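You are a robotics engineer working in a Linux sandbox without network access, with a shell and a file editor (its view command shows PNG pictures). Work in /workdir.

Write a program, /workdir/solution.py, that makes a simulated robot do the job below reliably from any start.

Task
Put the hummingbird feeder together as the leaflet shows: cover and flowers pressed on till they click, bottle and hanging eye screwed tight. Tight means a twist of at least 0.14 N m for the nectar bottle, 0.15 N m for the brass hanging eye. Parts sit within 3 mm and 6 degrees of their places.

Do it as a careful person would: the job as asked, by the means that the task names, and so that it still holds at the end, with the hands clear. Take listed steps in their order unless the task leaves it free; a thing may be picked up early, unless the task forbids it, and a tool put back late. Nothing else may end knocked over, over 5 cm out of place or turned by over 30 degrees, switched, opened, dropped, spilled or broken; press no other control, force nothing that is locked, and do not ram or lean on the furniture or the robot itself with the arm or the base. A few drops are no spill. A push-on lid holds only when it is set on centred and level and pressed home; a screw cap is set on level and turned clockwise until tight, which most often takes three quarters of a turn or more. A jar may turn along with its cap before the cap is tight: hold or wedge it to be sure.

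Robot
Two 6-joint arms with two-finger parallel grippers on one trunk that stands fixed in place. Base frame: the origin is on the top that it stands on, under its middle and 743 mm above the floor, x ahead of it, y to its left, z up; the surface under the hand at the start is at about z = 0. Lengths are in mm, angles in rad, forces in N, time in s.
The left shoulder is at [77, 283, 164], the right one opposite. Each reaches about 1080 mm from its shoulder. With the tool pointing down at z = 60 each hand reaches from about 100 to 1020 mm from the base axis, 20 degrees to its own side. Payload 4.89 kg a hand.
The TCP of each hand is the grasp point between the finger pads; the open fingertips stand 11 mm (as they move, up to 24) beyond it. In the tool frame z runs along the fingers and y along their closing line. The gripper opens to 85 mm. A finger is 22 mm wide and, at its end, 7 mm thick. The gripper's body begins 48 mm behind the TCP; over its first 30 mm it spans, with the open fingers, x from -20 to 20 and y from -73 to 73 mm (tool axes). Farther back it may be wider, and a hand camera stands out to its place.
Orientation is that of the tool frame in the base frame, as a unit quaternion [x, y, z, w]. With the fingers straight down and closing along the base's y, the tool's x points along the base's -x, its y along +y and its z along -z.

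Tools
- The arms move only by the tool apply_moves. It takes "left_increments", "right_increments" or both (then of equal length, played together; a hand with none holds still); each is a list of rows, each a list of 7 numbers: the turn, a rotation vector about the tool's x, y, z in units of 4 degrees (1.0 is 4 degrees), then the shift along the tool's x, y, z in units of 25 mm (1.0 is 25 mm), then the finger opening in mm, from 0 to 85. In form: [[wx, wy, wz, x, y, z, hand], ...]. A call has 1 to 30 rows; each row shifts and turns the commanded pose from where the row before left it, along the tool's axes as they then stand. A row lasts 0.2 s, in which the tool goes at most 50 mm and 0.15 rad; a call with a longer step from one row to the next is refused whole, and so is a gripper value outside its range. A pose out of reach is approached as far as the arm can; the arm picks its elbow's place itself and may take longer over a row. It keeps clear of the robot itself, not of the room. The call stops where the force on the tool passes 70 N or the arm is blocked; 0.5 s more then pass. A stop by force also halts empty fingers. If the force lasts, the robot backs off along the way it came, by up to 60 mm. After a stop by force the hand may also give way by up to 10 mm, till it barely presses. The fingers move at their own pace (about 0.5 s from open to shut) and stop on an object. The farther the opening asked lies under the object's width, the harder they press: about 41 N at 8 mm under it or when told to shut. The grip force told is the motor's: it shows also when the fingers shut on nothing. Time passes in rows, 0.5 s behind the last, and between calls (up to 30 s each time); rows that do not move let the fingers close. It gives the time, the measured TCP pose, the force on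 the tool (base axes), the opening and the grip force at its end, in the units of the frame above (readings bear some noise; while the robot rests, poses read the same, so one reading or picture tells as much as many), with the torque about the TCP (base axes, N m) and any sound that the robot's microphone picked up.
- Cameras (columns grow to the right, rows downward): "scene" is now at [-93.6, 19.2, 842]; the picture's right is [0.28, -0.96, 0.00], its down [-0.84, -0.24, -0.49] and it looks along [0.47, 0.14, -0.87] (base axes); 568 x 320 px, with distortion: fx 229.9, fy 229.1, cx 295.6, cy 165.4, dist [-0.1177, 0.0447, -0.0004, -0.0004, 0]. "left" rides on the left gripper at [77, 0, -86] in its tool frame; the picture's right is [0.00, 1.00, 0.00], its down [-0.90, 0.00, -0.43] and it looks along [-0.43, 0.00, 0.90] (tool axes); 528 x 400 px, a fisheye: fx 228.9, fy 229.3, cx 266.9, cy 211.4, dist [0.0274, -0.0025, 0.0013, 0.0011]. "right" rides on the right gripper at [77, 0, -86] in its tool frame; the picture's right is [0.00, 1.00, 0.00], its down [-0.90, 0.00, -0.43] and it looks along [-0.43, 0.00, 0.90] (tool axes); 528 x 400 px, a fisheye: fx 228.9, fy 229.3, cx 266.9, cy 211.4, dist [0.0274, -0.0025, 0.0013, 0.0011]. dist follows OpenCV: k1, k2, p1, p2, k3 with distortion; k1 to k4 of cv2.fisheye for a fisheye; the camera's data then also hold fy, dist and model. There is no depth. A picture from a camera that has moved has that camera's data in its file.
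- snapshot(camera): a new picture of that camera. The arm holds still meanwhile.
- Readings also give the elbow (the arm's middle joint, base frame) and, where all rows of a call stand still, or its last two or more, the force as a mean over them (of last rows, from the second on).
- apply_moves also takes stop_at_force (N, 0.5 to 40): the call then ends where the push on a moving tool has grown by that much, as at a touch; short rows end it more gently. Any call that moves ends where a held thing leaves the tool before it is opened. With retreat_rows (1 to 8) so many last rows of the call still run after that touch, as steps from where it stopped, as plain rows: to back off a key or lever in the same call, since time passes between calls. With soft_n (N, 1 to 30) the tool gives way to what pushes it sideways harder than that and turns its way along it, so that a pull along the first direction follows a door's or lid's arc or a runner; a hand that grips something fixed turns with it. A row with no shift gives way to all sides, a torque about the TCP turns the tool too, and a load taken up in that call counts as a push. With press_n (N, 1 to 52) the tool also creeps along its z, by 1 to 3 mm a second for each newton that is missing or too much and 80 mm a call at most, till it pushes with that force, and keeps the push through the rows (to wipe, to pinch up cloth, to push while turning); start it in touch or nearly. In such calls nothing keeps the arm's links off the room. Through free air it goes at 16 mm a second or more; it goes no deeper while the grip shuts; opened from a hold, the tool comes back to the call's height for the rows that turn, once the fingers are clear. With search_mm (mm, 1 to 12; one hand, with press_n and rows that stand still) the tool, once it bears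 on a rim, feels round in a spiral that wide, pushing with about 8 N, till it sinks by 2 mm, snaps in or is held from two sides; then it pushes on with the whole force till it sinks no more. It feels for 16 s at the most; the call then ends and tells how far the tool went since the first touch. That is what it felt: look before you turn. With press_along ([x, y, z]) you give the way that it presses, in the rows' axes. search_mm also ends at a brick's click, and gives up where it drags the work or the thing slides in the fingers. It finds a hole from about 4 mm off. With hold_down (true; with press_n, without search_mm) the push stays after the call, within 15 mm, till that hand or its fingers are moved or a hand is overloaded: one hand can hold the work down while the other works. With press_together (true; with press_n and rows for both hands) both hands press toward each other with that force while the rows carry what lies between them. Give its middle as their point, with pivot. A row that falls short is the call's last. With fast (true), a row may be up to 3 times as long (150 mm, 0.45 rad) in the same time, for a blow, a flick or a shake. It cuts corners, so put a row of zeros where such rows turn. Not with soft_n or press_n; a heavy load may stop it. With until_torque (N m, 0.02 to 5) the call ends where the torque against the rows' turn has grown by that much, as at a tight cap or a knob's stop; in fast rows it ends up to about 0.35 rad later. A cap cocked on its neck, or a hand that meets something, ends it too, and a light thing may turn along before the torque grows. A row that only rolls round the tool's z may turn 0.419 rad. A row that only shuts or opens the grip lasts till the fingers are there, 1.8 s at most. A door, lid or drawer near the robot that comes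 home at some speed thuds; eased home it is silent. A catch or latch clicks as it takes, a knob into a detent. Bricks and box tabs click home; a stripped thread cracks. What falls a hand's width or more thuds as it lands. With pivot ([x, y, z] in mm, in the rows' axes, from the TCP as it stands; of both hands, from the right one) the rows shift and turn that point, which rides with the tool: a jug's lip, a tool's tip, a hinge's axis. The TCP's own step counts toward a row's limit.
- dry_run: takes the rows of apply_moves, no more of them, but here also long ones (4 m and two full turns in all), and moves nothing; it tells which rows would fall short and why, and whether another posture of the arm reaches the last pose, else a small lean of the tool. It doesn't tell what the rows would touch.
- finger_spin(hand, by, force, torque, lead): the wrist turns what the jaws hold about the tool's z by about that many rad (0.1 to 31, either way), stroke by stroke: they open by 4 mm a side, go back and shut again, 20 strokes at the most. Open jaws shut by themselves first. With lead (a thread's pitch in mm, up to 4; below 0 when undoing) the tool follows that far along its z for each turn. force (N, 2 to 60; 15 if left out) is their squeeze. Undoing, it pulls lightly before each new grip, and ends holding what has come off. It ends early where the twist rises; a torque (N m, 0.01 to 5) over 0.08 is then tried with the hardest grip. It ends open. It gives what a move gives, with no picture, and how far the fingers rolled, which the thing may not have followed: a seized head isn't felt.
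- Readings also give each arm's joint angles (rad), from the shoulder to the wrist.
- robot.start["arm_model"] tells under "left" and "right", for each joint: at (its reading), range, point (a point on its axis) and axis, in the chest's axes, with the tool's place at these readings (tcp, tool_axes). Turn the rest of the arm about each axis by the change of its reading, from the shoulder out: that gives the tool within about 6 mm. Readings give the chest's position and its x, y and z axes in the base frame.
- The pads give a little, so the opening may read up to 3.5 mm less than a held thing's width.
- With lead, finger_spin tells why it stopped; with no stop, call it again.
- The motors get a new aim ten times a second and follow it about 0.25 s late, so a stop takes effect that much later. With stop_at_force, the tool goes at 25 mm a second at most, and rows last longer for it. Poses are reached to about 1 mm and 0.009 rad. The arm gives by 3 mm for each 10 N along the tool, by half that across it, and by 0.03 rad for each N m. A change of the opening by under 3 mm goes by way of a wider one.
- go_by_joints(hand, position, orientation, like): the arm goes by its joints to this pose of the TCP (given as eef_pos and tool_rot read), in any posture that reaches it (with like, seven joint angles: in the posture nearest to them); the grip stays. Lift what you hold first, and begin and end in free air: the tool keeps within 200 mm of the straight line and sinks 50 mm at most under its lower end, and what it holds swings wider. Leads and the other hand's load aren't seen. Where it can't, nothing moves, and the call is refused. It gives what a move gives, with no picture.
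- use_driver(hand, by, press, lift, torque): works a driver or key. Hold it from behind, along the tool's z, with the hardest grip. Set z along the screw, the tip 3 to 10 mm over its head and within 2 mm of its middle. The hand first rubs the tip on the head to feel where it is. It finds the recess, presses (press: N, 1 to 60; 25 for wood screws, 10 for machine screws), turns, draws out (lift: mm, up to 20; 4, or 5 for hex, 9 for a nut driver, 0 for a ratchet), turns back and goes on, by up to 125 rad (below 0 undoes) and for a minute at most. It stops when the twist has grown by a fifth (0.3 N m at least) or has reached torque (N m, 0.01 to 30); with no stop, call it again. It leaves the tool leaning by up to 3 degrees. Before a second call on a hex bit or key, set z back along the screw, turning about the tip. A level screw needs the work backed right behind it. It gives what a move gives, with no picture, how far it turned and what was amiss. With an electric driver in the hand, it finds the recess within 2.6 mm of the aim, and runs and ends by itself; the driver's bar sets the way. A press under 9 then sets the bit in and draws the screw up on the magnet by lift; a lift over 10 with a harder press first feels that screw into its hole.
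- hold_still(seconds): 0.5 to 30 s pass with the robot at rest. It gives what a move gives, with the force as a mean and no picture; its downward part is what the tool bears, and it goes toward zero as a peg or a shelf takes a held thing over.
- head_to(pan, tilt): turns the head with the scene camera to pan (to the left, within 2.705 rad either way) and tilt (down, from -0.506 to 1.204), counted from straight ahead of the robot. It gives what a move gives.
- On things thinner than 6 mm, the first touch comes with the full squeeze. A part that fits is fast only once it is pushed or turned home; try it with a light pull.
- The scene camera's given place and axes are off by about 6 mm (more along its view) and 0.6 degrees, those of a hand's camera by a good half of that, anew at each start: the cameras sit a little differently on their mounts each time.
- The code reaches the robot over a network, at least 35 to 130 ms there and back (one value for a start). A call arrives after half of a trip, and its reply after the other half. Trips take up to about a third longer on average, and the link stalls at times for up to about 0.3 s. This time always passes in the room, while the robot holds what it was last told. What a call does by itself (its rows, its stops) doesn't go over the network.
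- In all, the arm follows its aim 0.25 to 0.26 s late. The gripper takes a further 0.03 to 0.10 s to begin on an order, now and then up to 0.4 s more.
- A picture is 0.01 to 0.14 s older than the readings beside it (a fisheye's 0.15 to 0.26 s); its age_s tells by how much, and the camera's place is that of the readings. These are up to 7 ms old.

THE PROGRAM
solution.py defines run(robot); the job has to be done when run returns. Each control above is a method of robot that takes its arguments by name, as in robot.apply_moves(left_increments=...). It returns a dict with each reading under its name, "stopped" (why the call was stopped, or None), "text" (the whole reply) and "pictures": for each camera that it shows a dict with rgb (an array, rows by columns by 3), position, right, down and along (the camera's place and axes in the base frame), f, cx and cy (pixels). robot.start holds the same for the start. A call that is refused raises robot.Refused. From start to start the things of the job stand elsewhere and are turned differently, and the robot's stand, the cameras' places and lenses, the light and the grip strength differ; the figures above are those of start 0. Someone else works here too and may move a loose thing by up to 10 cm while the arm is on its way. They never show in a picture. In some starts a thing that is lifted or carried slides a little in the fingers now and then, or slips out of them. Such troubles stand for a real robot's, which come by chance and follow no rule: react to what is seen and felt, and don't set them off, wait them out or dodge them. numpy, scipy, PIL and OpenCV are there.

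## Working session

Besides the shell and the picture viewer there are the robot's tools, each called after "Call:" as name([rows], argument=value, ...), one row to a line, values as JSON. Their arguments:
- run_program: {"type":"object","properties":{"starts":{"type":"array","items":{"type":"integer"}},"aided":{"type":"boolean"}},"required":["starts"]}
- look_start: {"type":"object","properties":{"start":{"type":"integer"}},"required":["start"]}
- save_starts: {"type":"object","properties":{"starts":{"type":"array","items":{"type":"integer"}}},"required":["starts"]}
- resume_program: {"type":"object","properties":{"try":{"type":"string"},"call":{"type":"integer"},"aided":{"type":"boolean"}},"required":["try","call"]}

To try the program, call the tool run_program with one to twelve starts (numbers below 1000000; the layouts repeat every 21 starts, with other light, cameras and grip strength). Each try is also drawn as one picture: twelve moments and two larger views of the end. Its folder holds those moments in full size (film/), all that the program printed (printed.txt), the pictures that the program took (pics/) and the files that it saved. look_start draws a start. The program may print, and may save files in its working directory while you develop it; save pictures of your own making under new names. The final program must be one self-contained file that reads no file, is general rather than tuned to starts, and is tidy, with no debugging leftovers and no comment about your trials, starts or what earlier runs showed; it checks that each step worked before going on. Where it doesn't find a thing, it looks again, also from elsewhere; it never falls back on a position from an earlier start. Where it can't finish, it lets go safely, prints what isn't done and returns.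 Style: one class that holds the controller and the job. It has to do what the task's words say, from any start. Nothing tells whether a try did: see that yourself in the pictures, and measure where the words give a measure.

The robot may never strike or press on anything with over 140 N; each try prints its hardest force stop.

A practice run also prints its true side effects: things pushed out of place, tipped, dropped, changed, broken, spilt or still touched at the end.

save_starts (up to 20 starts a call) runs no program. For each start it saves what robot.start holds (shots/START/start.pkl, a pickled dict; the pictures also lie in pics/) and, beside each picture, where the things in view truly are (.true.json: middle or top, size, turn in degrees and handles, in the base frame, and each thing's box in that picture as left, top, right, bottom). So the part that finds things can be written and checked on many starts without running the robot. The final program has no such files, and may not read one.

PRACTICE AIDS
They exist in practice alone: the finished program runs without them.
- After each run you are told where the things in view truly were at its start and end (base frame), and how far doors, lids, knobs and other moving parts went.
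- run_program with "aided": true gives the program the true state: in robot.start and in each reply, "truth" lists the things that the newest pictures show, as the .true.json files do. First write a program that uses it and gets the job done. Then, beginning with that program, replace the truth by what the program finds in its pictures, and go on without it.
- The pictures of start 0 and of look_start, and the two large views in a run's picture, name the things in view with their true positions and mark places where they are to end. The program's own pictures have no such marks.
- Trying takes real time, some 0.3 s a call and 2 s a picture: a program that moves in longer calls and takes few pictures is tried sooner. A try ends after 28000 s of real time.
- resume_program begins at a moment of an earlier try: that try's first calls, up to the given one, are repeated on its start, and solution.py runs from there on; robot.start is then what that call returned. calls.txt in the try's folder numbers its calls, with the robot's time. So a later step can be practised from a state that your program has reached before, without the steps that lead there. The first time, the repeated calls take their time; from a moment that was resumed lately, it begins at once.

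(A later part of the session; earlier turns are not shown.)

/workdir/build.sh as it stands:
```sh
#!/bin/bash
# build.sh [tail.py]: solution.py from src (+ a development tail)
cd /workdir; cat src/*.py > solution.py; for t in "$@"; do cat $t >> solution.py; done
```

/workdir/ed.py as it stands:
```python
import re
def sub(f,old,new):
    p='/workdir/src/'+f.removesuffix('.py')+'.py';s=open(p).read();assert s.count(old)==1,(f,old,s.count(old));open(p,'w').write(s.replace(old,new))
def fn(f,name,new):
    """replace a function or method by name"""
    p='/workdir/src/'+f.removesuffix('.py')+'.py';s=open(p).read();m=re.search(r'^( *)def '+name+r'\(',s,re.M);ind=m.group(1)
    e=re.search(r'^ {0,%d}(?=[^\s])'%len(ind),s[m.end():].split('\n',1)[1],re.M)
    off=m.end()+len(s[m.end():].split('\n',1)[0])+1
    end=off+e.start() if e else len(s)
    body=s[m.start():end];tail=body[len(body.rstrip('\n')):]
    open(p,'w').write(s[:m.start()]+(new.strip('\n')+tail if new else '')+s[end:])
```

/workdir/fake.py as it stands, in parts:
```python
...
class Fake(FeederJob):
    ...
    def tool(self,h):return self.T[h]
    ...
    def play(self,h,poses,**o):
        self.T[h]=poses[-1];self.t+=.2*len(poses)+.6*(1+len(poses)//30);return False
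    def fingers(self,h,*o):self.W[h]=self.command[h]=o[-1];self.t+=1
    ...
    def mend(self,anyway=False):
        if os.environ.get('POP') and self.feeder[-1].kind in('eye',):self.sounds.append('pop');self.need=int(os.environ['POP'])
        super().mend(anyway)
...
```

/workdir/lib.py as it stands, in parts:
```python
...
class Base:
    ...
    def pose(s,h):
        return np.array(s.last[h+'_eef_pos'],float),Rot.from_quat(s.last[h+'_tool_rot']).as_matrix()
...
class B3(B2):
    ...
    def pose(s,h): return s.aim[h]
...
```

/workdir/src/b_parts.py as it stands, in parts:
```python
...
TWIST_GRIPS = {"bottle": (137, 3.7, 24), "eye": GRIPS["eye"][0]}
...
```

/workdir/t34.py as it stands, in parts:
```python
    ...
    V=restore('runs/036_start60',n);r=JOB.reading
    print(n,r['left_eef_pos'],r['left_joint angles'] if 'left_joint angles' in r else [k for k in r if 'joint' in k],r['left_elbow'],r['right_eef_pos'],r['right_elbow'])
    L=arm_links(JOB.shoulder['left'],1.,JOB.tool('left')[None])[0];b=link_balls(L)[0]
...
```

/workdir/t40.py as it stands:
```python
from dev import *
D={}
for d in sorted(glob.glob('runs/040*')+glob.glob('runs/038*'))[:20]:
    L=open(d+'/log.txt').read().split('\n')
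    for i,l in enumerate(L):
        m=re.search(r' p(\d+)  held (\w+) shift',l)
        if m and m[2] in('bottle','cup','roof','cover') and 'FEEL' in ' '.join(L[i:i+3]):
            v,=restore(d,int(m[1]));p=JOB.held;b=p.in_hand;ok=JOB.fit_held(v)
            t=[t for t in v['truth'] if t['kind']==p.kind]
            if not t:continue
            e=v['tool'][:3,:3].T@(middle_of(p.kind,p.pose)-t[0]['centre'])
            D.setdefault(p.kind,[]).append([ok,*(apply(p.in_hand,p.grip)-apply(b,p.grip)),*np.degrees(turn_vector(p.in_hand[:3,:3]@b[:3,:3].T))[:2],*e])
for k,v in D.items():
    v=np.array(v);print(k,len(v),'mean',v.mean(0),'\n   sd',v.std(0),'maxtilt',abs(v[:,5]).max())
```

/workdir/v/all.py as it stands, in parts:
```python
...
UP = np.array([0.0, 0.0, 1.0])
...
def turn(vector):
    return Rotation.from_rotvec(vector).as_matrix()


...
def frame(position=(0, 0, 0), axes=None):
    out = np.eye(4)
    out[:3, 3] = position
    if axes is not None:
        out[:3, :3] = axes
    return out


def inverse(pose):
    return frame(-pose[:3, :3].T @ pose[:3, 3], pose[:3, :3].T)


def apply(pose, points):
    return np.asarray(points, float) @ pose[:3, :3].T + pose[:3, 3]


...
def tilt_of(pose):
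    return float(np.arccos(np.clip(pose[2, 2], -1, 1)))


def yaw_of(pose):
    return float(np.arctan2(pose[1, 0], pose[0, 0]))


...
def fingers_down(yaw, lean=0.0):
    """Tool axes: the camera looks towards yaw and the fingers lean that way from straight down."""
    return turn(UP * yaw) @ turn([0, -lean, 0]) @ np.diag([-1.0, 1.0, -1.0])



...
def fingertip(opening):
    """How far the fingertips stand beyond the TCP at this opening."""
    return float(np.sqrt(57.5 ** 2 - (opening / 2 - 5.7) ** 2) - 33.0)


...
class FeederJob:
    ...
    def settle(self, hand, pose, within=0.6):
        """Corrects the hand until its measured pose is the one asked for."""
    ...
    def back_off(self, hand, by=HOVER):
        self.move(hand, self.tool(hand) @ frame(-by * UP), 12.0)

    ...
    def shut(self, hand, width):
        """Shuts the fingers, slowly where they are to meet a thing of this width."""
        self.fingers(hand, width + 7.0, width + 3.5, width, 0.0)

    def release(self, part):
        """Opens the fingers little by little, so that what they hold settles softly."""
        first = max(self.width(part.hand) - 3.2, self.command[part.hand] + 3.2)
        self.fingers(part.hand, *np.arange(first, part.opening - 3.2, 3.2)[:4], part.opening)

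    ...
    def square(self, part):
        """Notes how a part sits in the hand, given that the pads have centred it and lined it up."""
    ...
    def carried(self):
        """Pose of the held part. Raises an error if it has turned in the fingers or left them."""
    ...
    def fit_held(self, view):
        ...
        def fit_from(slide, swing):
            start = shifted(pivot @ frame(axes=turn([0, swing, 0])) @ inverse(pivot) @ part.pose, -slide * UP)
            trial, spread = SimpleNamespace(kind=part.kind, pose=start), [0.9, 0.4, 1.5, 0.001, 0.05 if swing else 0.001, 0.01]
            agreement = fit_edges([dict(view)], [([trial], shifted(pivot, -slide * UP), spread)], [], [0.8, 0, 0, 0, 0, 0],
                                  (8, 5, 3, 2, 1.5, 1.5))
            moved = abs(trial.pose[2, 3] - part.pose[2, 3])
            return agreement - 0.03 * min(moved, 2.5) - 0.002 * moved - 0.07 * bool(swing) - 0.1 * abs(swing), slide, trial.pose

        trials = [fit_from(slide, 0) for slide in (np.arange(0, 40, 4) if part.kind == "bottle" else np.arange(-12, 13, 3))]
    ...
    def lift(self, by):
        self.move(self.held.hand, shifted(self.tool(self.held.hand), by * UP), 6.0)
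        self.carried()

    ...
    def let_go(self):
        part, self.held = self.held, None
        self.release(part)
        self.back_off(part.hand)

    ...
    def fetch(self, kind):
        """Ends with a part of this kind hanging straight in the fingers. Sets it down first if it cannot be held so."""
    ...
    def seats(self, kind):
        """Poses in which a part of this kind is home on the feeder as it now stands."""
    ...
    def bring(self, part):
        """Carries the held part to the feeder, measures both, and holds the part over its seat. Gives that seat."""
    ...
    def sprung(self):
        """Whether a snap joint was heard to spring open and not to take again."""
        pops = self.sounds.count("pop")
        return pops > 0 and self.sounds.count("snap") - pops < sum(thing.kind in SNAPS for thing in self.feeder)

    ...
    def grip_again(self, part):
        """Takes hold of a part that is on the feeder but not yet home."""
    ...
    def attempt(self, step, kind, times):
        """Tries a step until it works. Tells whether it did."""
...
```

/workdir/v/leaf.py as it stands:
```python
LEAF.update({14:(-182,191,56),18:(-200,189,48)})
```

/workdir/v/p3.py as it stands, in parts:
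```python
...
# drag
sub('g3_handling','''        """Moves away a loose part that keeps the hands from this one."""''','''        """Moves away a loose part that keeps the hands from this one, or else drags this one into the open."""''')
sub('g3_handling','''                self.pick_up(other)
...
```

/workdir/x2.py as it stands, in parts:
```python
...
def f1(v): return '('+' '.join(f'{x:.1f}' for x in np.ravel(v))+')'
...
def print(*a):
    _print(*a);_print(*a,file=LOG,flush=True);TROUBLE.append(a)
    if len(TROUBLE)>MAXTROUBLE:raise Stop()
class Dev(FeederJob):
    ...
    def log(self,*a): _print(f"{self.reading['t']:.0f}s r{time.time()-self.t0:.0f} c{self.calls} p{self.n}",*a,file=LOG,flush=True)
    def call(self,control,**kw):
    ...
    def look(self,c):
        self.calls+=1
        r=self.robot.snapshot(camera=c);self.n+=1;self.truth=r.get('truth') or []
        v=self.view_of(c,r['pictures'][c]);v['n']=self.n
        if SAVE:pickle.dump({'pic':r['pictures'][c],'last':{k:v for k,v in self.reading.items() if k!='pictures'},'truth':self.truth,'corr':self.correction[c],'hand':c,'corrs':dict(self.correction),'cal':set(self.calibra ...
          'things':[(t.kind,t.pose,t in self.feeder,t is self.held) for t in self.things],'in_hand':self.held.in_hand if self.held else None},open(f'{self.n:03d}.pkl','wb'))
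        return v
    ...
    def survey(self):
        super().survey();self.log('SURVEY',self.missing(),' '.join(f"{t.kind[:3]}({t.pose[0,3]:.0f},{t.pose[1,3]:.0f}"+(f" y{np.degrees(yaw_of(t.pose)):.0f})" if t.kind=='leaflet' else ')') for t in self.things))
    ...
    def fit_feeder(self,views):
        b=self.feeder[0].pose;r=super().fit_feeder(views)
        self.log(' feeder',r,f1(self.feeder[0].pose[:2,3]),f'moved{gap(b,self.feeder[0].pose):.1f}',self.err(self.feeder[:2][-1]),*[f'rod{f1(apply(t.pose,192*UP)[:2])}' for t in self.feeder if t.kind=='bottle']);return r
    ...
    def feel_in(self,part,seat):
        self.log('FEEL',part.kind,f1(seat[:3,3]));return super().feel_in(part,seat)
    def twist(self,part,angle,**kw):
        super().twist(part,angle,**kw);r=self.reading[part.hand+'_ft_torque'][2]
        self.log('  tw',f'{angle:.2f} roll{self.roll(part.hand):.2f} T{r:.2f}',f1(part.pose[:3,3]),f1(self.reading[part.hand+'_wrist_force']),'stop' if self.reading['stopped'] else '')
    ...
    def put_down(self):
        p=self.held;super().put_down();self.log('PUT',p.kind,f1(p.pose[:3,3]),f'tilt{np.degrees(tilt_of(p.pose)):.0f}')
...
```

```bash
cd /workdir && python3 - <<'P'
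exec(open('ed.py').read())
sub('g3_handling','''            moved = abs(trial.pose[2, 3] - part.pose[2, 3])
            return agreement - 0.03 * min(moved, 2.5) - 0.002 * moved - 0.07 * bool(swing) - 0.1 * abs(swing), slide, trial.pose
''','''            moved, swung = abs(trial.pose[2, 3] - part.pose[2, 3]), tilt_of(inverse(part.pose) @ trial.pose)
            doubt = 0.07 + 0.1 * swung + (swung < 0.03) if swing else 0.0
            return agreement - 0.03 * min(moved, 2.5) - 0.002 * moved - doubt, slide, trial.pose
''')
P
cat >> t40.py <<'P'
for k,v in D.items():
    for r in v:
        if abs(r[3])>2 or abs(r[5])>.2 or max(np.abs(r[6:]))>1.5:print(k,np.array(r))
P
export OMP_NUM_THREADS=1; time python3 t40.py
```

```text
cover 20 mean [ 1.    0.12  0.04  0.35  0.   -0.01 -0.04 -0.    0.5 ] 
   sd [0.   0.26 0.07 0.63 0.   0.   0.37 0.27 0.41] maxtilt 0.013062347305260518
bottle 20 mean [ 1.    0.64  0.03 -0.05 -0.    0.    0.34  0.04 -0.08] 
   sd [0.   0.56 0.06 0.4  0.   0.   0.35 0.33 0.38] maxtilt 0.0028107397766288073
roof 20 mean [ 1.    0.08  0.08  0.76  0.    0.   -0.17  0.12  0.34] 
   sd [0.   0.82 0.12 2.24 0.01 0.   0.44 0.36 0.36] maxtilt 0.009088747109705485
cup 20 mean [ 1.   -0.21  0.05  0.37  0.    0.14 -0.4   0.12  0.62] 
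   sd [0.   0.63 0.08 1.11 0.   0.58 0.45 0.37 0.54] maxtilt 2.6795988174833134
cover [ 1.   -0.21  0.    2.62 -0.   -0.   -0.17 -0.12  0.32]
roof [ 1.    1.72  0.12  2.46  0.    0.01  0.23  0.28 -0.33]
roof [ 1.    0.48 -0.07  9.57  0.01  0.    0.17 -0.3   0.77]
roof [ 1.    1.47  0.24  3.48 -0.   -0.    0.54  0.46  0.78]
cup [ 1.   -1.11  0.06  1.72  0.   -0.   -0.56 -0.08  2.03]
cup [ 1.   -2.47 -0.04 -4.04  0.    2.68  0.28 -0.55  0.79]
real	0m45.013s
user	0m44.834s
sys	0m0.259s
```

```bash
cd /workdir && cat > x11.py <<'P'
CAP=1300;MAXTROUBLE=12
class Dev(Dev):
    def assemble(self):
        self.survey();self.attempt(self.mount,'cover',8)
        part=self.fetch('bottle');h=part.hand
        part.heard=len(self.sounds);part.seated=any(self.feel_in(part,self.bring(part)) for _ in range(3))
        self.square(part);self.twist(part,3.9,until_torque=.08,press_n=2.5)
        n=lambda:self.sounds.count('pop')
        for cyc in range(40):
            tilt,bear=cyc%2,cyc//2%2;p0=n()
            self.square(part);part.in_hand=frame(apply(part.in_hand,part.grip))@frame(axes=turn([0,-.009*tilt,0]))@frame(-apply(part.in_hand,part.grip))@part.in_hand
            pose=self.carried();a=yaw_of(pose)+np.array([.15,.3,.45,.6,.75,.9,.75,.6,.45,.3,.15,0])
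            self.play(h,[frame([*part.axis,pose[2,3]],turn(UP*e))@inverse(part.in_hand) for e in a],press_n=2.5,until_torque=.3)
            p1=n();F=self.reading[h+'_wrist_force']
            if bear:self.call('apply_moves',**{h+'_increments':[[0]*7]*3},press_n=4.,soft_n=1.)
            p2=n();F2=self.reading[h+'_wrist_force'];tl=np.degrees(np.pi-tilt_of(self.tool(h)))
            part.opening=42.;self.carried();self.held=None;self.release(part);p3=n();self.fingers(h,76);p4=n();self.back_off(h)
            self.log('CYC',tilt,bear,'pops',p1-p0,p2-p1,p3-p2,p4-p3,f1(F),f1(F2),f'{tl:.2f}',f1(part.pose[:3,3]))
            self.feeder.append(part);part.pose=frame([*self.seats('bottle')[0,:2,3],part.pose[2,3]],turn(UP*yaw_of(part.pose)))
            self.mend();self.grips=0
            if self.sprung():break
            self.grip_again(part)
            if n()>p4:self.log('GRIPPOP');self.let_go();self.feeder.append(part);self.mend();self.grip_again(part)
P
./build.sh x2.py x11.py; rm -f log.txt; export OMP_NUM_THREADS=1; timeout 200 python3 fake.py 0 2>&1 | tail -8; rm -f log.txt
```

```text
0 t620 cpu19 coR flR flR flR flL boR roR11 cuR eyR
```

Call:
run_program(starts=[71,79,74,63,58,89], aided=true)

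```text
start 71: the program ran to its end; ended at 562 s after 272 calls; force stops 0; side effects: none; picture: runs/041_start71/film.png
truly, at the start (base frame, mm): nectar dish middle [318.0, 42.0, 15.0], turned -85.0 degrees; copper rain roof middle [284.0, 527.0, 18.0], turned 143.0 degrees; ant moat cup middle [104.0, 223.0, 14.0], turned -161.0 degrees; feeder cover middle [387.0, 241.0, 14.0], turned -158.0 degrees; feeding flower middle [162.0, -204.0, 10.0], turned -109.0 degrees; feeding flower middle [164.0, -50.0, 10.0], turned -133.0 degrees; feeding flower middle [175.0, -127.0, 10.0], turned 43.0 degrees; feeding flower middle [388.0, -133.0, 10.0], turned -156.0 degrees; nectar bottle middle [420.0, -218.0, 96.0], turned 71.0 degrees; brass hanging eye middle [211.0, 280.0, 23.0], turned -90.0 degrees; leaflet middle [634.0, 317.0, 133.0], turned -86.0 degrees; drying block middle [305.0, -165.0, 10.0], turned -90.0 degrees
truly, at the end (base frame, mm): nectar dish middle [315.0, 43.0, 15.0], turned -80.0 degrees; copper rain roof middle [284.0, 527.0, 18.0], turned 143.0 degrees; ant moat cup middle [104.0, 223.0, 14.0], turned -161.0 degrees; feeder cover middle [315.0, 44.0, 37.0], turned -171.0 degrees; feeding flower middle [162.0, -204.0, 10.0], turned -109.0 degrees; feeding flower middle [164.0, -50.0, 10.0], turned -133.0 degrees; feeding flower middle [175.0, -127.0, 10.0], turned 43.0 degrees; feeding flower middle [388.0, -133.0, 10.0], turned -156.0 degrees; nectar bottle middle [315.0, 44.0, 134.0], turned 0.0 degrees; brass hanging eye middle [211.0, 280.0, 23.0], turned -90.0 degrees
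Not done: the fingers did not shut on the nectar bottle

start 79: the program ran to its end; ended at 815 s after 396 calls; force stops 0; side effects: none; picture: runs/041_start79/film.png
truly, at the start (base frame, mm): nectar dish middle [271.0, 154.0, 15.0], turned 94.0 degrees; copper rain roof middle [242.0, 495.0, 18.0], turned 87.0 degrees; ant moat cup middle [473.0, 290.0, 14.0], turned 101.0 degrees; feeder cover middle [305.0, 340.0, 14.0], turned -90.0 degrees; feeding flower middle [434.0, 163.0, 10.0], turned 140.0 degrees; feeding flower middle [258.0, -159.0, 12.0], turned 134.0 degrees; feeding flower middle [434.0, 110.0, 10.0], turned -39.0 degrees; feeding flower middle [170.0, -74.0, 10.0], turned 26.0 degrees; nectar bottle middle [456.0, -64.0, 96.0], turned 101.0 degrees; brass hanging eye middle [126.0, 260.0, 23.0], turned -140.0 degrees; leaflet middle [657.0, 361.0, 133.0], turned -86.0 degrees; drying block middle [335.0, -59.0, 10.0], turned -96.0 degrees
truly, at the end (base frame, mm): nectar dish middle [274.0, 154.0, 15.0], turned 95.0 degrees; copper rain roof middle [242.0, 495.0, 18.0], turned 87.0 degrees; ant moat cup middle [473.0, 290.0, 14.0], turned 101.0 degrees; feeder cover middle [274.0, 153.0, 37.0], turned -86.0 degrees; feeding flower middle [434.0, 163.0, 10.0], turned 140.0 degrees; feeding flower middle [258.0, -159.0, 12.0], turned 134.0 degrees; feeding flower middle [434.0, 110.0, 10.0], turned -39.0 degrees; feeding flower middle [170.0, -74.0, 10.0], turned 26.0 degrees; nectar bottle middle [274.0, 153.0, 134.0], turned 19.0 degrees; brass hanging eye middle [126.0, 260.0, 23.0], turned -140.0 degrees
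Not done: the fingers did not shut on the nectar bottle

start 74: the program ran to its end; ended at 178 s after 68 calls; force stops 0; side effects: hb bottle is still touched; picture: runs/041_start74/film.png
truly, at the start (base frame, mm): nectar dish middle [281.0, 91.0, 15.0], turned -90.0 degrees; copper rain roof middle [380.0, 576.0, 18.0], turned 56.0 degrees; ant moat cup middle [171.0, 373.0, 14.0], turned 123.0 degrees; feeder cover middle [345.0, 317.0, 14.0], turned -101.0 degrees; feeding flower middle [448.0, 66.0, 10.0], turned 65.0 degrees; feeding flower middle [222.0, -172.0, 10.0], turned 166.0 degrees; feeding flower middle [352.0, -91.0, 10.0], turned 14.0 degrees; feeding flower middle [172.0, -50.0, 10.0], turned -90.0 degrees; nectar bottle middle [500.0, -128.0, 96.0], turned -80.0 degrees; brass hanging eye middle [103.0, 226.0, 23.0], turned 138.0 degrees; leaflet middle [630.0, 403.0, 133.0], turned -97.0 degrees; drying block middle [417.0, -127.0, 10.0], turned -110.0 degrees
truly, at the end (base frame, mm): nectar dish middle [282.0, 90.0, 15.0], turned -90.0 degrees; copper rain roof middle [380.0, 576.0, 18.0], turned 56.0 degrees; ant moat cup middle [171.0, 373.0, 14.0], turned 123.0 degrees; feeder cover middle [282.0, 91.0, 37.0], turned -89.0 degrees; feeding flower middle [448.0, 66.0, 10.0], turned 65.0 degrees; feeding flower middle [222.0, -172.0, 10.0], turned 166.0 degrees; feeding flower middle [352.0, -91.0, 10.0], turned 14.0 degrees; feeding flower middle [172.0, -50.0, 10.0], turned -90.0 degrees; nectar bottle middle [488.0, -209.0, 431.0], turned -95.0 degrees; brass hanging eye middle [103.0, 226.0, 23.0], turned 138.0 degrees
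Not done: the nectar bottle has turned in the fingers

start 63: the program ran to its end; ended at 1279 s after 664 calls; force stops 0; side effects: hb bottle is still touched; picture: runs/041_start63/film.png
truly, at the start (base frame, mm): nectar dish middle [300.0, 100.0, 15.0], turned -178.0 degrees; copper rain roof middle [276.0, 480.0, 18.0], turned -10.0 degrees; ant moat cup middle [151.0, 200.0, 14.0], turned -59.0 degrees; feeder cover middle [296.0, 288.0, 14.0], turned -81.0 degrees; feeding flower middle [166.0, 84.0, 10.0], turned 171.0 degrees; feeding flower middle [379.0, -200.0, 10.0], turned -152.0 degrees; feeding flower middle [211.0, -217.0, 10.0], turned 135.0 degrees; feeding flower middle [172.0, 0.0, 10.0], turned 2.0 degrees; nectar bottle middle [524.0, -1.0, 96.0], turned 149.0 degrees; brass hanging eye middle [452.0, 306.0, 23.0], turned 78.0 degrees; leaflet middle [613.0, 370.0, 133.0], turned -98.0 degrees; drying block middle [305.0, -115.0, 10.0], turned -90.0 degrees
truly, at the end (base frame, mm): nectar dish middle [499.0, -207.0, 351.0], turned 125.0 degrees; copper rain roof middle [276.0, 480.0, 18.0], turned -10.0 degrees; ant moat cup middle [151.0, 200.0, 14.0], turned -59.0 degrees; feeder cover middle [499.0, -208.0, 373.0], turned -141.0 degrees; feeding flower middle [166.0, 84.0, 10.0], turned 171.0 degrees; feeding flower middle [379.0, -200.0, 10.0], turned -152.0 degrees; feeding flower middle [211.0, -217.0, 10.0], turned 135.0 degrees; feeding flower middle [172.0, 0.0, 10.0], turned 2.0 degrees; nectar bottle middle [499.0, -208.0, 470.0], turned 10.0 degrees; brass hanging eye middle [452.0, 306.0, 23.0], turned 78.0 degrees
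The feeder is put together.

start 58: the program ran to its end; ended at 1260 s after 605 calls; force stops 0; side effects: none; picture: runs/041_start58/film.png
truly, at the start (base frame, mm): nectar dish middle [271.0, 154.0, 15.0], turned 94.0 degrees; copper rain roof middle [242.0, 495.0, 18.0], turned 87.0 degrees; ant moat cup middle [473.0, 290.0, 14.0], turned 101.0 degrees; feeder cover middle [305.0, 340.0, 14.0], turned -90.0 degrees; feeding flower middle [434.0, 163.0, 10.0], turned 140.0 degrees; feeding flower middle [258.0, -159.0, 12.0], turned 134.0 degrees; feeding flower middle [434.0, 110.0, 10.0], turned -39.0 degrees; feeding flower middle [170.0, -74.0, 10.0], turned 26.0 degrees; nectar bottle middle [456.0, -64.0, 96.0], turned 101.0 degrees; brass hanging eye middle [126.0, 260.0, 23.0], turned -140.0 degrees; leaflet middle [657.0, 361.0, 133.0], turned -86.0 degrees; drying block middle [335.0, -59.0, 10.0], turned -96.0 degrees
truly, at the end (base frame, mm): nectar dish middle [287.0, 139.0, 15.0], turned 107.0 degrees; copper rain roof middle [242.0, 495.0, 18.0], turned 87.0 degrees; ant moat cup middle [473.0, 290.0, 14.0], turned 101.0 degrees; feeder cover middle [287.0, 139.0, 37.0], turned -70.0 degrees; feeding flower middle [434.0, 163.0, 10.0], turned 140.0 degrees; feeding flower middle [258.0, -159.0, 12.0], turned 134.0 degrees; feeding flower middle [434.0, 110.0, 10.0], turned -39.0 degrees; feeding flower middle [170.0, -74.0, 10.0], turned 26.0 degrees; nectar bottle middle [287.0, 139.0, 134.0], turned 17.0 degrees; brass hanging eye middle [126.0, 260.0, 23.0], turned -140.0 degrees
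Not done: the fingers did not shut on the nectar bottle

start 89: the program ran to its end; ended at 1034 s after 532 calls; force stops 0; side effects: none; picture: runs/041_start89/film.png
truly, at the start (base frame, mm): nectar dish middle [267.0, 157.0, 15.0], turned -70.0 degrees; copper rain roof middle [367.0, 587.0, 18.0], turned -83.0 degrees; ant moat cup middle [200.0, 427.0, 14.0], turned -177.0 degrees; feeder cover middle [363.0, 381.0, 14.0], turned 28.0 degrees; feeding flower middle [411.0, -116.0, 10.0], turned 7.0 degrees; feeding flower middle [187.0, -75.0, 10.0], turned -118.0 degrees; feeding flower middle [338.0, -182.0, 10.0], turned -173.0 degrees; feeding flower middle [226.0, -149.0, 10.0], turned -147.0 degrees; nectar bottle middle [330.0, -65.0, 102.0], turned -90.0 degrees; brass hanging eye middle [149.0, 345.0, 23.0], turned -86.0 degrees; drying block middle [305.0, -65.0, 10.0], turned -90.0 degrees
truly, at the end (base frame, mm): nectar dish middle [282.0, 139.0, 15.0], turned -51.0 degrees; copper rain roof middle [367.0, 587.0, 18.0], turned -83.0 degrees; ant moat cup middle [200.0, 427.0, 14.0], turned -177.0 degrees; feeder cover middle [282.0, 139.0, 37.0], turned 38.0 degrees; feeding flower middle [411.0, -116.0, 10.0], turned 7.0 degrees; feeding flower middle [187.0, -75.0, 10.0], turned -118.0 degrees; feeding flower middle [338.0, -182.0, 10.0], turned -173.0 degrees; feeding flower middle [226.0, -149.0, 10.0], turned -147.0 degrees; nectar bottle middle [282.0, 139.0, 134.0], turned -166.0 degrees; brass hanging eye middle [149.0, 345.0, 23.0], turned -86.0 degrees
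Not done: the fingers did not shut on the nectar bottle
```

```bash
cd /workdir && python3 - <<'P'
import glob,re,numpy as np
D={}
for d in sorted(glob.glob('runs/041*')):
    L=open(d+'/log.txt').read()
    s=''
    for m in re.finditer(r'CYC (\d) (\d) pops (\d) (\d) (\d) (\d) \((.*?)\) \((.*?)\) (\S+)',L):
        r=[int(m[i]) for i in range(3,7)];D.setdefault((m[1],m[2]),[]).append(r+[float(m[9]),float(m[8].split()[2]),np.hypot(*map(float,m[8].split()[:2]))]);s+=str(np.argmax(r)+1 if any(r) else '.')
    print(d,s,L.count('GRIPPOP'))
for k,v in sorted(D.items()):print('tilt,bear',k,len(v),np.sum(v,0)[:4],np.mean(v,0)[4:])
P
tail -4 runs/041_start71/log.txt | cut -c1-200; tail -5 runs/041_start74/log.txt | cut -c1-200; grep -h "GRIP bottle" runs/041_start71/log.txt runs/041_start58/log.txt | awk '{printf "%s ",$8}'; grep -h "CYC.*pops.* 1 " runs/041*/log.txt | cut -c1-150
```

```text
runs/041_start58 3............3......... 10
runs/041_start63 33...3......................3........3.. 3
runs/041_start71 3.......... 3
runs/041_start74  0
runs/041_start79 3.................... 4
runs/041_start89 3.........3..............33 4
tilt,bear ('0', '0') 32 [0. 0. 6. 0.] [0.2253125  1.740625   1.32614239]
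tilt,bear ('0', '1') 31 [0. 0. 2. 0.] [0.20258065 4.83870968 1.07425117]
tilt,bear ('1', '0') 31 [0. 0. 5. 0.] [0.42064516 2.18064516 1.01821223]
tilt,bear ('1', '1') 28 [0. 0. 0. 0.] [0.5        4.54285714 1.02803907]
543s r513 c261 p38 CYC 0 1 pops 0 0 0 0 (0.2 0.1 2.6) (-0.2 0.2 5.3) 0.26 (315.5 44.1 37.2)
546s r517 c264 p39  feeder True (315.5 44.0) moved0.6 err(0.5 0.0 -0.6) t0 dyaw1 rod(315.5 44.0)
554s r521 c268 p39 STOP stopped in row 3 (right hand): the held thing left the tool; the commanded pose is now the measured one
Not done: the fingers did not shut on the nectar bottle
147s r221 c56 p19  rec bottle 1 True (500.7 -128.6 0.0) tilt0 moved2.0 err(0.7 -0.6 0.0) t0
151s r225 c59 p20  rec bottle 2 True (500.8 -128.8 0.0) tilt0 moved0.2 err(0.8 -0.8 0.0) t0
159s r231 c63 p20 GRIP bottle right w5.4 lean0 roll-0.1 (0.4 0.0 8.5)
167s r242 c66 p21  held bottle shift (-0.2 -0.0 -6.3) deg (0.1 -45.3 0.3) err(-58.7 -16.1 60.1) t10
Not done: the nectar bottle has turned in the fingers
w5.6 w5.1 w5.2 w5.1 w5.0 w5.2 w5.4 w5.6 w5.5 w5.6 w5.7 w5.4 w5.2 w4.9 w5.6 w5.4 w5.7 w5.5 w5.9 w5.3 w5.6 w5.7 w5.7 w5.6 w5.7 w5.4 w5.6 w5.6 w5.2 w5.1 w5.0 w5.1 w5.2 w5.2 w5.3 w5.8 w5.8 w5.2 w5.4 w5.7 w5.7 w5.0 w5.1 w5.0 w5.0 w5.1 w5.2 197s r265 c74 p21 CYC 0 0 pops 0 0 1 0 (2.3 -0.5 0.0) (2.3 -0.5 0.0) 0.23 (273.2 151.7 38.7)
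663s r621 c315 p44 CYC 1 0 pops 0 0 1 0 (-0.1 -2.6 2.7) (-0.1 -2.6 2.7) 0.57 (282.9 144.3 37.6)
198s r240 c83 p21 CYC 0 0 pops 0 0 1 0 (0.6 0.6 -0.1) (0.6 0.6 -0.1) 0.11 (298.2 99.6 39.2)
242s r271 c105 p23 CYC 1 0 pops 0 0 1 0 (-0.2 0.0 2.7) (-0.2 0.0 2.7) 0.51 (298.5 99.9 39.1)
344s r348 c160 p28 CYC 1 0 pops 0 0 1 0 (0.1 -1.2 2.9) (0.1 -1.2 2.9) 0.51 (299.2 99.6 39.1)
835s r712 c432 p52 CYC 0 0 pops 0 0 1 0 (-1.0 0.2 2.7) (-1.0 0.2 2.7) 0.11 (299.0 100.5 38.2)
1151s r965 c598 p67 CYC 1 0 pops 0 0 1 0 (0.4 0.4 3.1) (0.4 0.4 3.1) 0.47 (297.8 101.9 37.3)
192s r247 c78 p21 CYC 0 0 pops 0 0 1 0 (0.0 -0.4 -0.2) (0.0 -0.4 -0.2) 0.16 (317.3 43.5 38.7)
198s r271 c76 p21 CYC 0 0 pops 0 0 1 0 (2.0 0.5 -0.4) (2.0 0.5 -0.4) 0.51 (272.7 155.0 38.6)
210s r249 c84 p21 CYC 0 0 pops 0 0 1 0 (-0.8 1.0 0.1) (-0.8 1.0 0.1) 0.70 (265.8 157.1 38.0)
482s r464 c232 p34 CYC 0 1 pops 0 0 1 0 (0.3 -1.0 2.4) (-0.5 0.0 2.0) 0.36 (272.2 152.3 37.8)
907s r783 c470 p54 CYC 1 0 pops 0 0 1 0 (2.3 -0.8 3.0) (2.3 -0.8 3.0) 0.51 (281.3 141.9 37.1)
949s r817 c491 p56 CYC 0 1 pops 0 0 1 0 (0.1 -0.4 3.7) (-1.3 -0.6 5.5) 0.26 (283.0 139.6 36.7)
```

```bash
cd /workdir; cat > x11.py <<'P'
CAP=1400;MAXTROUBLE=14
class Dev(Dev):
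    def boss(self,part,bear,tag):
        n=lambda:self.sounds.count('pop');h=part.hand;p0=n();F=self.reading[h+'_wrist_force']
        if bear:self.call('apply_moves',**{h+'_increments':[[0]*7]*3},press_n=bear,soft_n=1.)
        F2=self.reading[h+'_wrist_force'];T=self.reading[h+'_ft_torque'];tl=np.degrees(np.pi-tilt_of(self.tool(h)));pose=self.carried()
        height,depth,width=TWIST_GRIPS['bottle'];axes=turn(UP*(yaw_of(self.tool(h))+np.pi))
        part.grip,part.opening=height*UP,42.;part.in_hand=inverse(frame((height-depth+fingertip(width))*UP,fingers_down(0)))
        self.release(part);self.fingers(h,76);p1=n()
        self.fit_feeder([self.look(h)]);part.axis=self.seats('bottle')[0,:2,3]
        tr=[(x['centre'],x['tilt']) for x in self.truth if x['name'].endswith('bottle')]
        self.settle(h,frame([*part.axis,pose[2,3]],axes)@inverse(part.in_hand),.7);self.shut(h,width);part.width=self.width(h)
        self.log('CYC',tag,bear,'pops',p1-p0,n()-p1,f1(F),f1(F2),f1(100*np.array(T)),f'{tl:.2f}',f1(pose[:3,3]),tr,part.width)
    def assemble(self):
        self.survey();self.attempt(self.mount,'cover',8);var=int(abs(self.robot.start['left_eef_pos'][0])*10)%3
        def cycle(var):
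            self.mend();self.grips=0
            part=self.fetch('bottle');h=part.hand
            part.heard=len(self.sounds);part.seated=any(self.feel_in(part,self.bring(part)) for _ in range(3))
            self.square(part)
            if var==2:self.boss(part,0,'early')
            self.twist(part,3.6,until_torque=.15,press_n=2.5)
            self.boss(part,[0,5.,4.][var],'boss' if var==2 else 'rod')
            pose=self.carried();a=yaw_of(pose)+np.linspace(0,3.95,30)[1:]
            self.play(h,[frame([*part.axis,pose[2,3]+2.3*k/29],turn(UP*e))@inverse(part.in_hand) for k,e in enumerate(a)])
            self.lift(15);self.log('lifted',f1(self.reading[h+'_wrist_force']));part.seated=False
            self.lift(30);self.put_down()
        for cyc in range(12):self.attempt(cycle,(var+cyc)%3,1)
P
./build.sh x2.py x11.py; rm -f log.txt; python3 -c "
import re;s=open('/workdir/runs/041_start74/log.txt').read();print(s[-1500:])"
```

```text
(3.4 2.4 10.7) (-2.0 -1.1 -1.2) err(-0.0 0.2 -0.0) t0 dyaw0
92s r175 c32 p14 SURVEY [] dis(281,91) lea(651,404 y-96) blo(417,-132) cov(344,315) roo(376,578) cup(165,373) bot(501,-130) flo(446,65) flo(222,-172) flo(171,-51) flo(352,-92) eye(101,225)
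111s r186 c35 p15  rec cover 1 True (346.1 317.1 -0.0) tilt0 moved3.3 err(1.1 0.1 -0.6) t0 dyaw0
114s r190 c38 p16  rec cover 2 True (346.0 317.1 0.0) tilt0 moved0.1 err(1.0 0.1 -0.6) t0 dyaw0
122s r196 c43 p16 GRIP cover right w39.8 lean0 roll0.0 (0.6 0.0 16.8)
127s r202 c46 p17  held cover shift (-0.2 -0.1 -0.2) deg (-0.0 -0.0 0.2) err(-0.1 0.2 0.3) t0 dyaw-0
127s r202 c46 p17  feeder True (281.8 91.9) moved1.1 err(0.8 0.9 -0.0) t0 dyaw0
131s r205 c47 p17 FEEL cover (281.8 91.9 23.0)
136s r209 c49 p17   low f4.0 (282.4 91.2 24.4)  (0.0 1.5 1.6)
138s r211 c50 p17 HEARD ['snap']
138s r211 c50 p17   low f4.0 (281.8 91.3 23.3) stop (0.5 -0.8 0.0)
144s r217 c54 p18  feeder True (281.9 90.5) moved1.4 err(-0.1 -0.5 -0.6) t0 dyaw-0
144s r217 c54 p18 INSPECT cover True 0.0 err(-0.1 -0.5 -0.6) t0 dyaw-0 [('dish', -90.0), ('cover', -89.0)]
147s r221 c56 p19  rec bottle 1 True (500.7 -128.6 0.0) tilt0 moved2.0 err(0.7 -0.6 0.0) t0
151s r225 c59 p20  rec bottle 2 True (500.8 -128.8 0.0) tilt0 moved0.2 err(0.8 -0.8 0.0) t0
159s r231 c63 p20 GRIP bottle right w5.4 lean0 roll-0.1 (0.4 0.0 8.5)
167s r242 c66 p21  held bottle shift (-0.2 -0.0 -6.3) deg (0.1 -45.3 0.3) err(-58.7 -16.1 60.1) t10
Not done: the nectar bottle has turned in the fingers
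```

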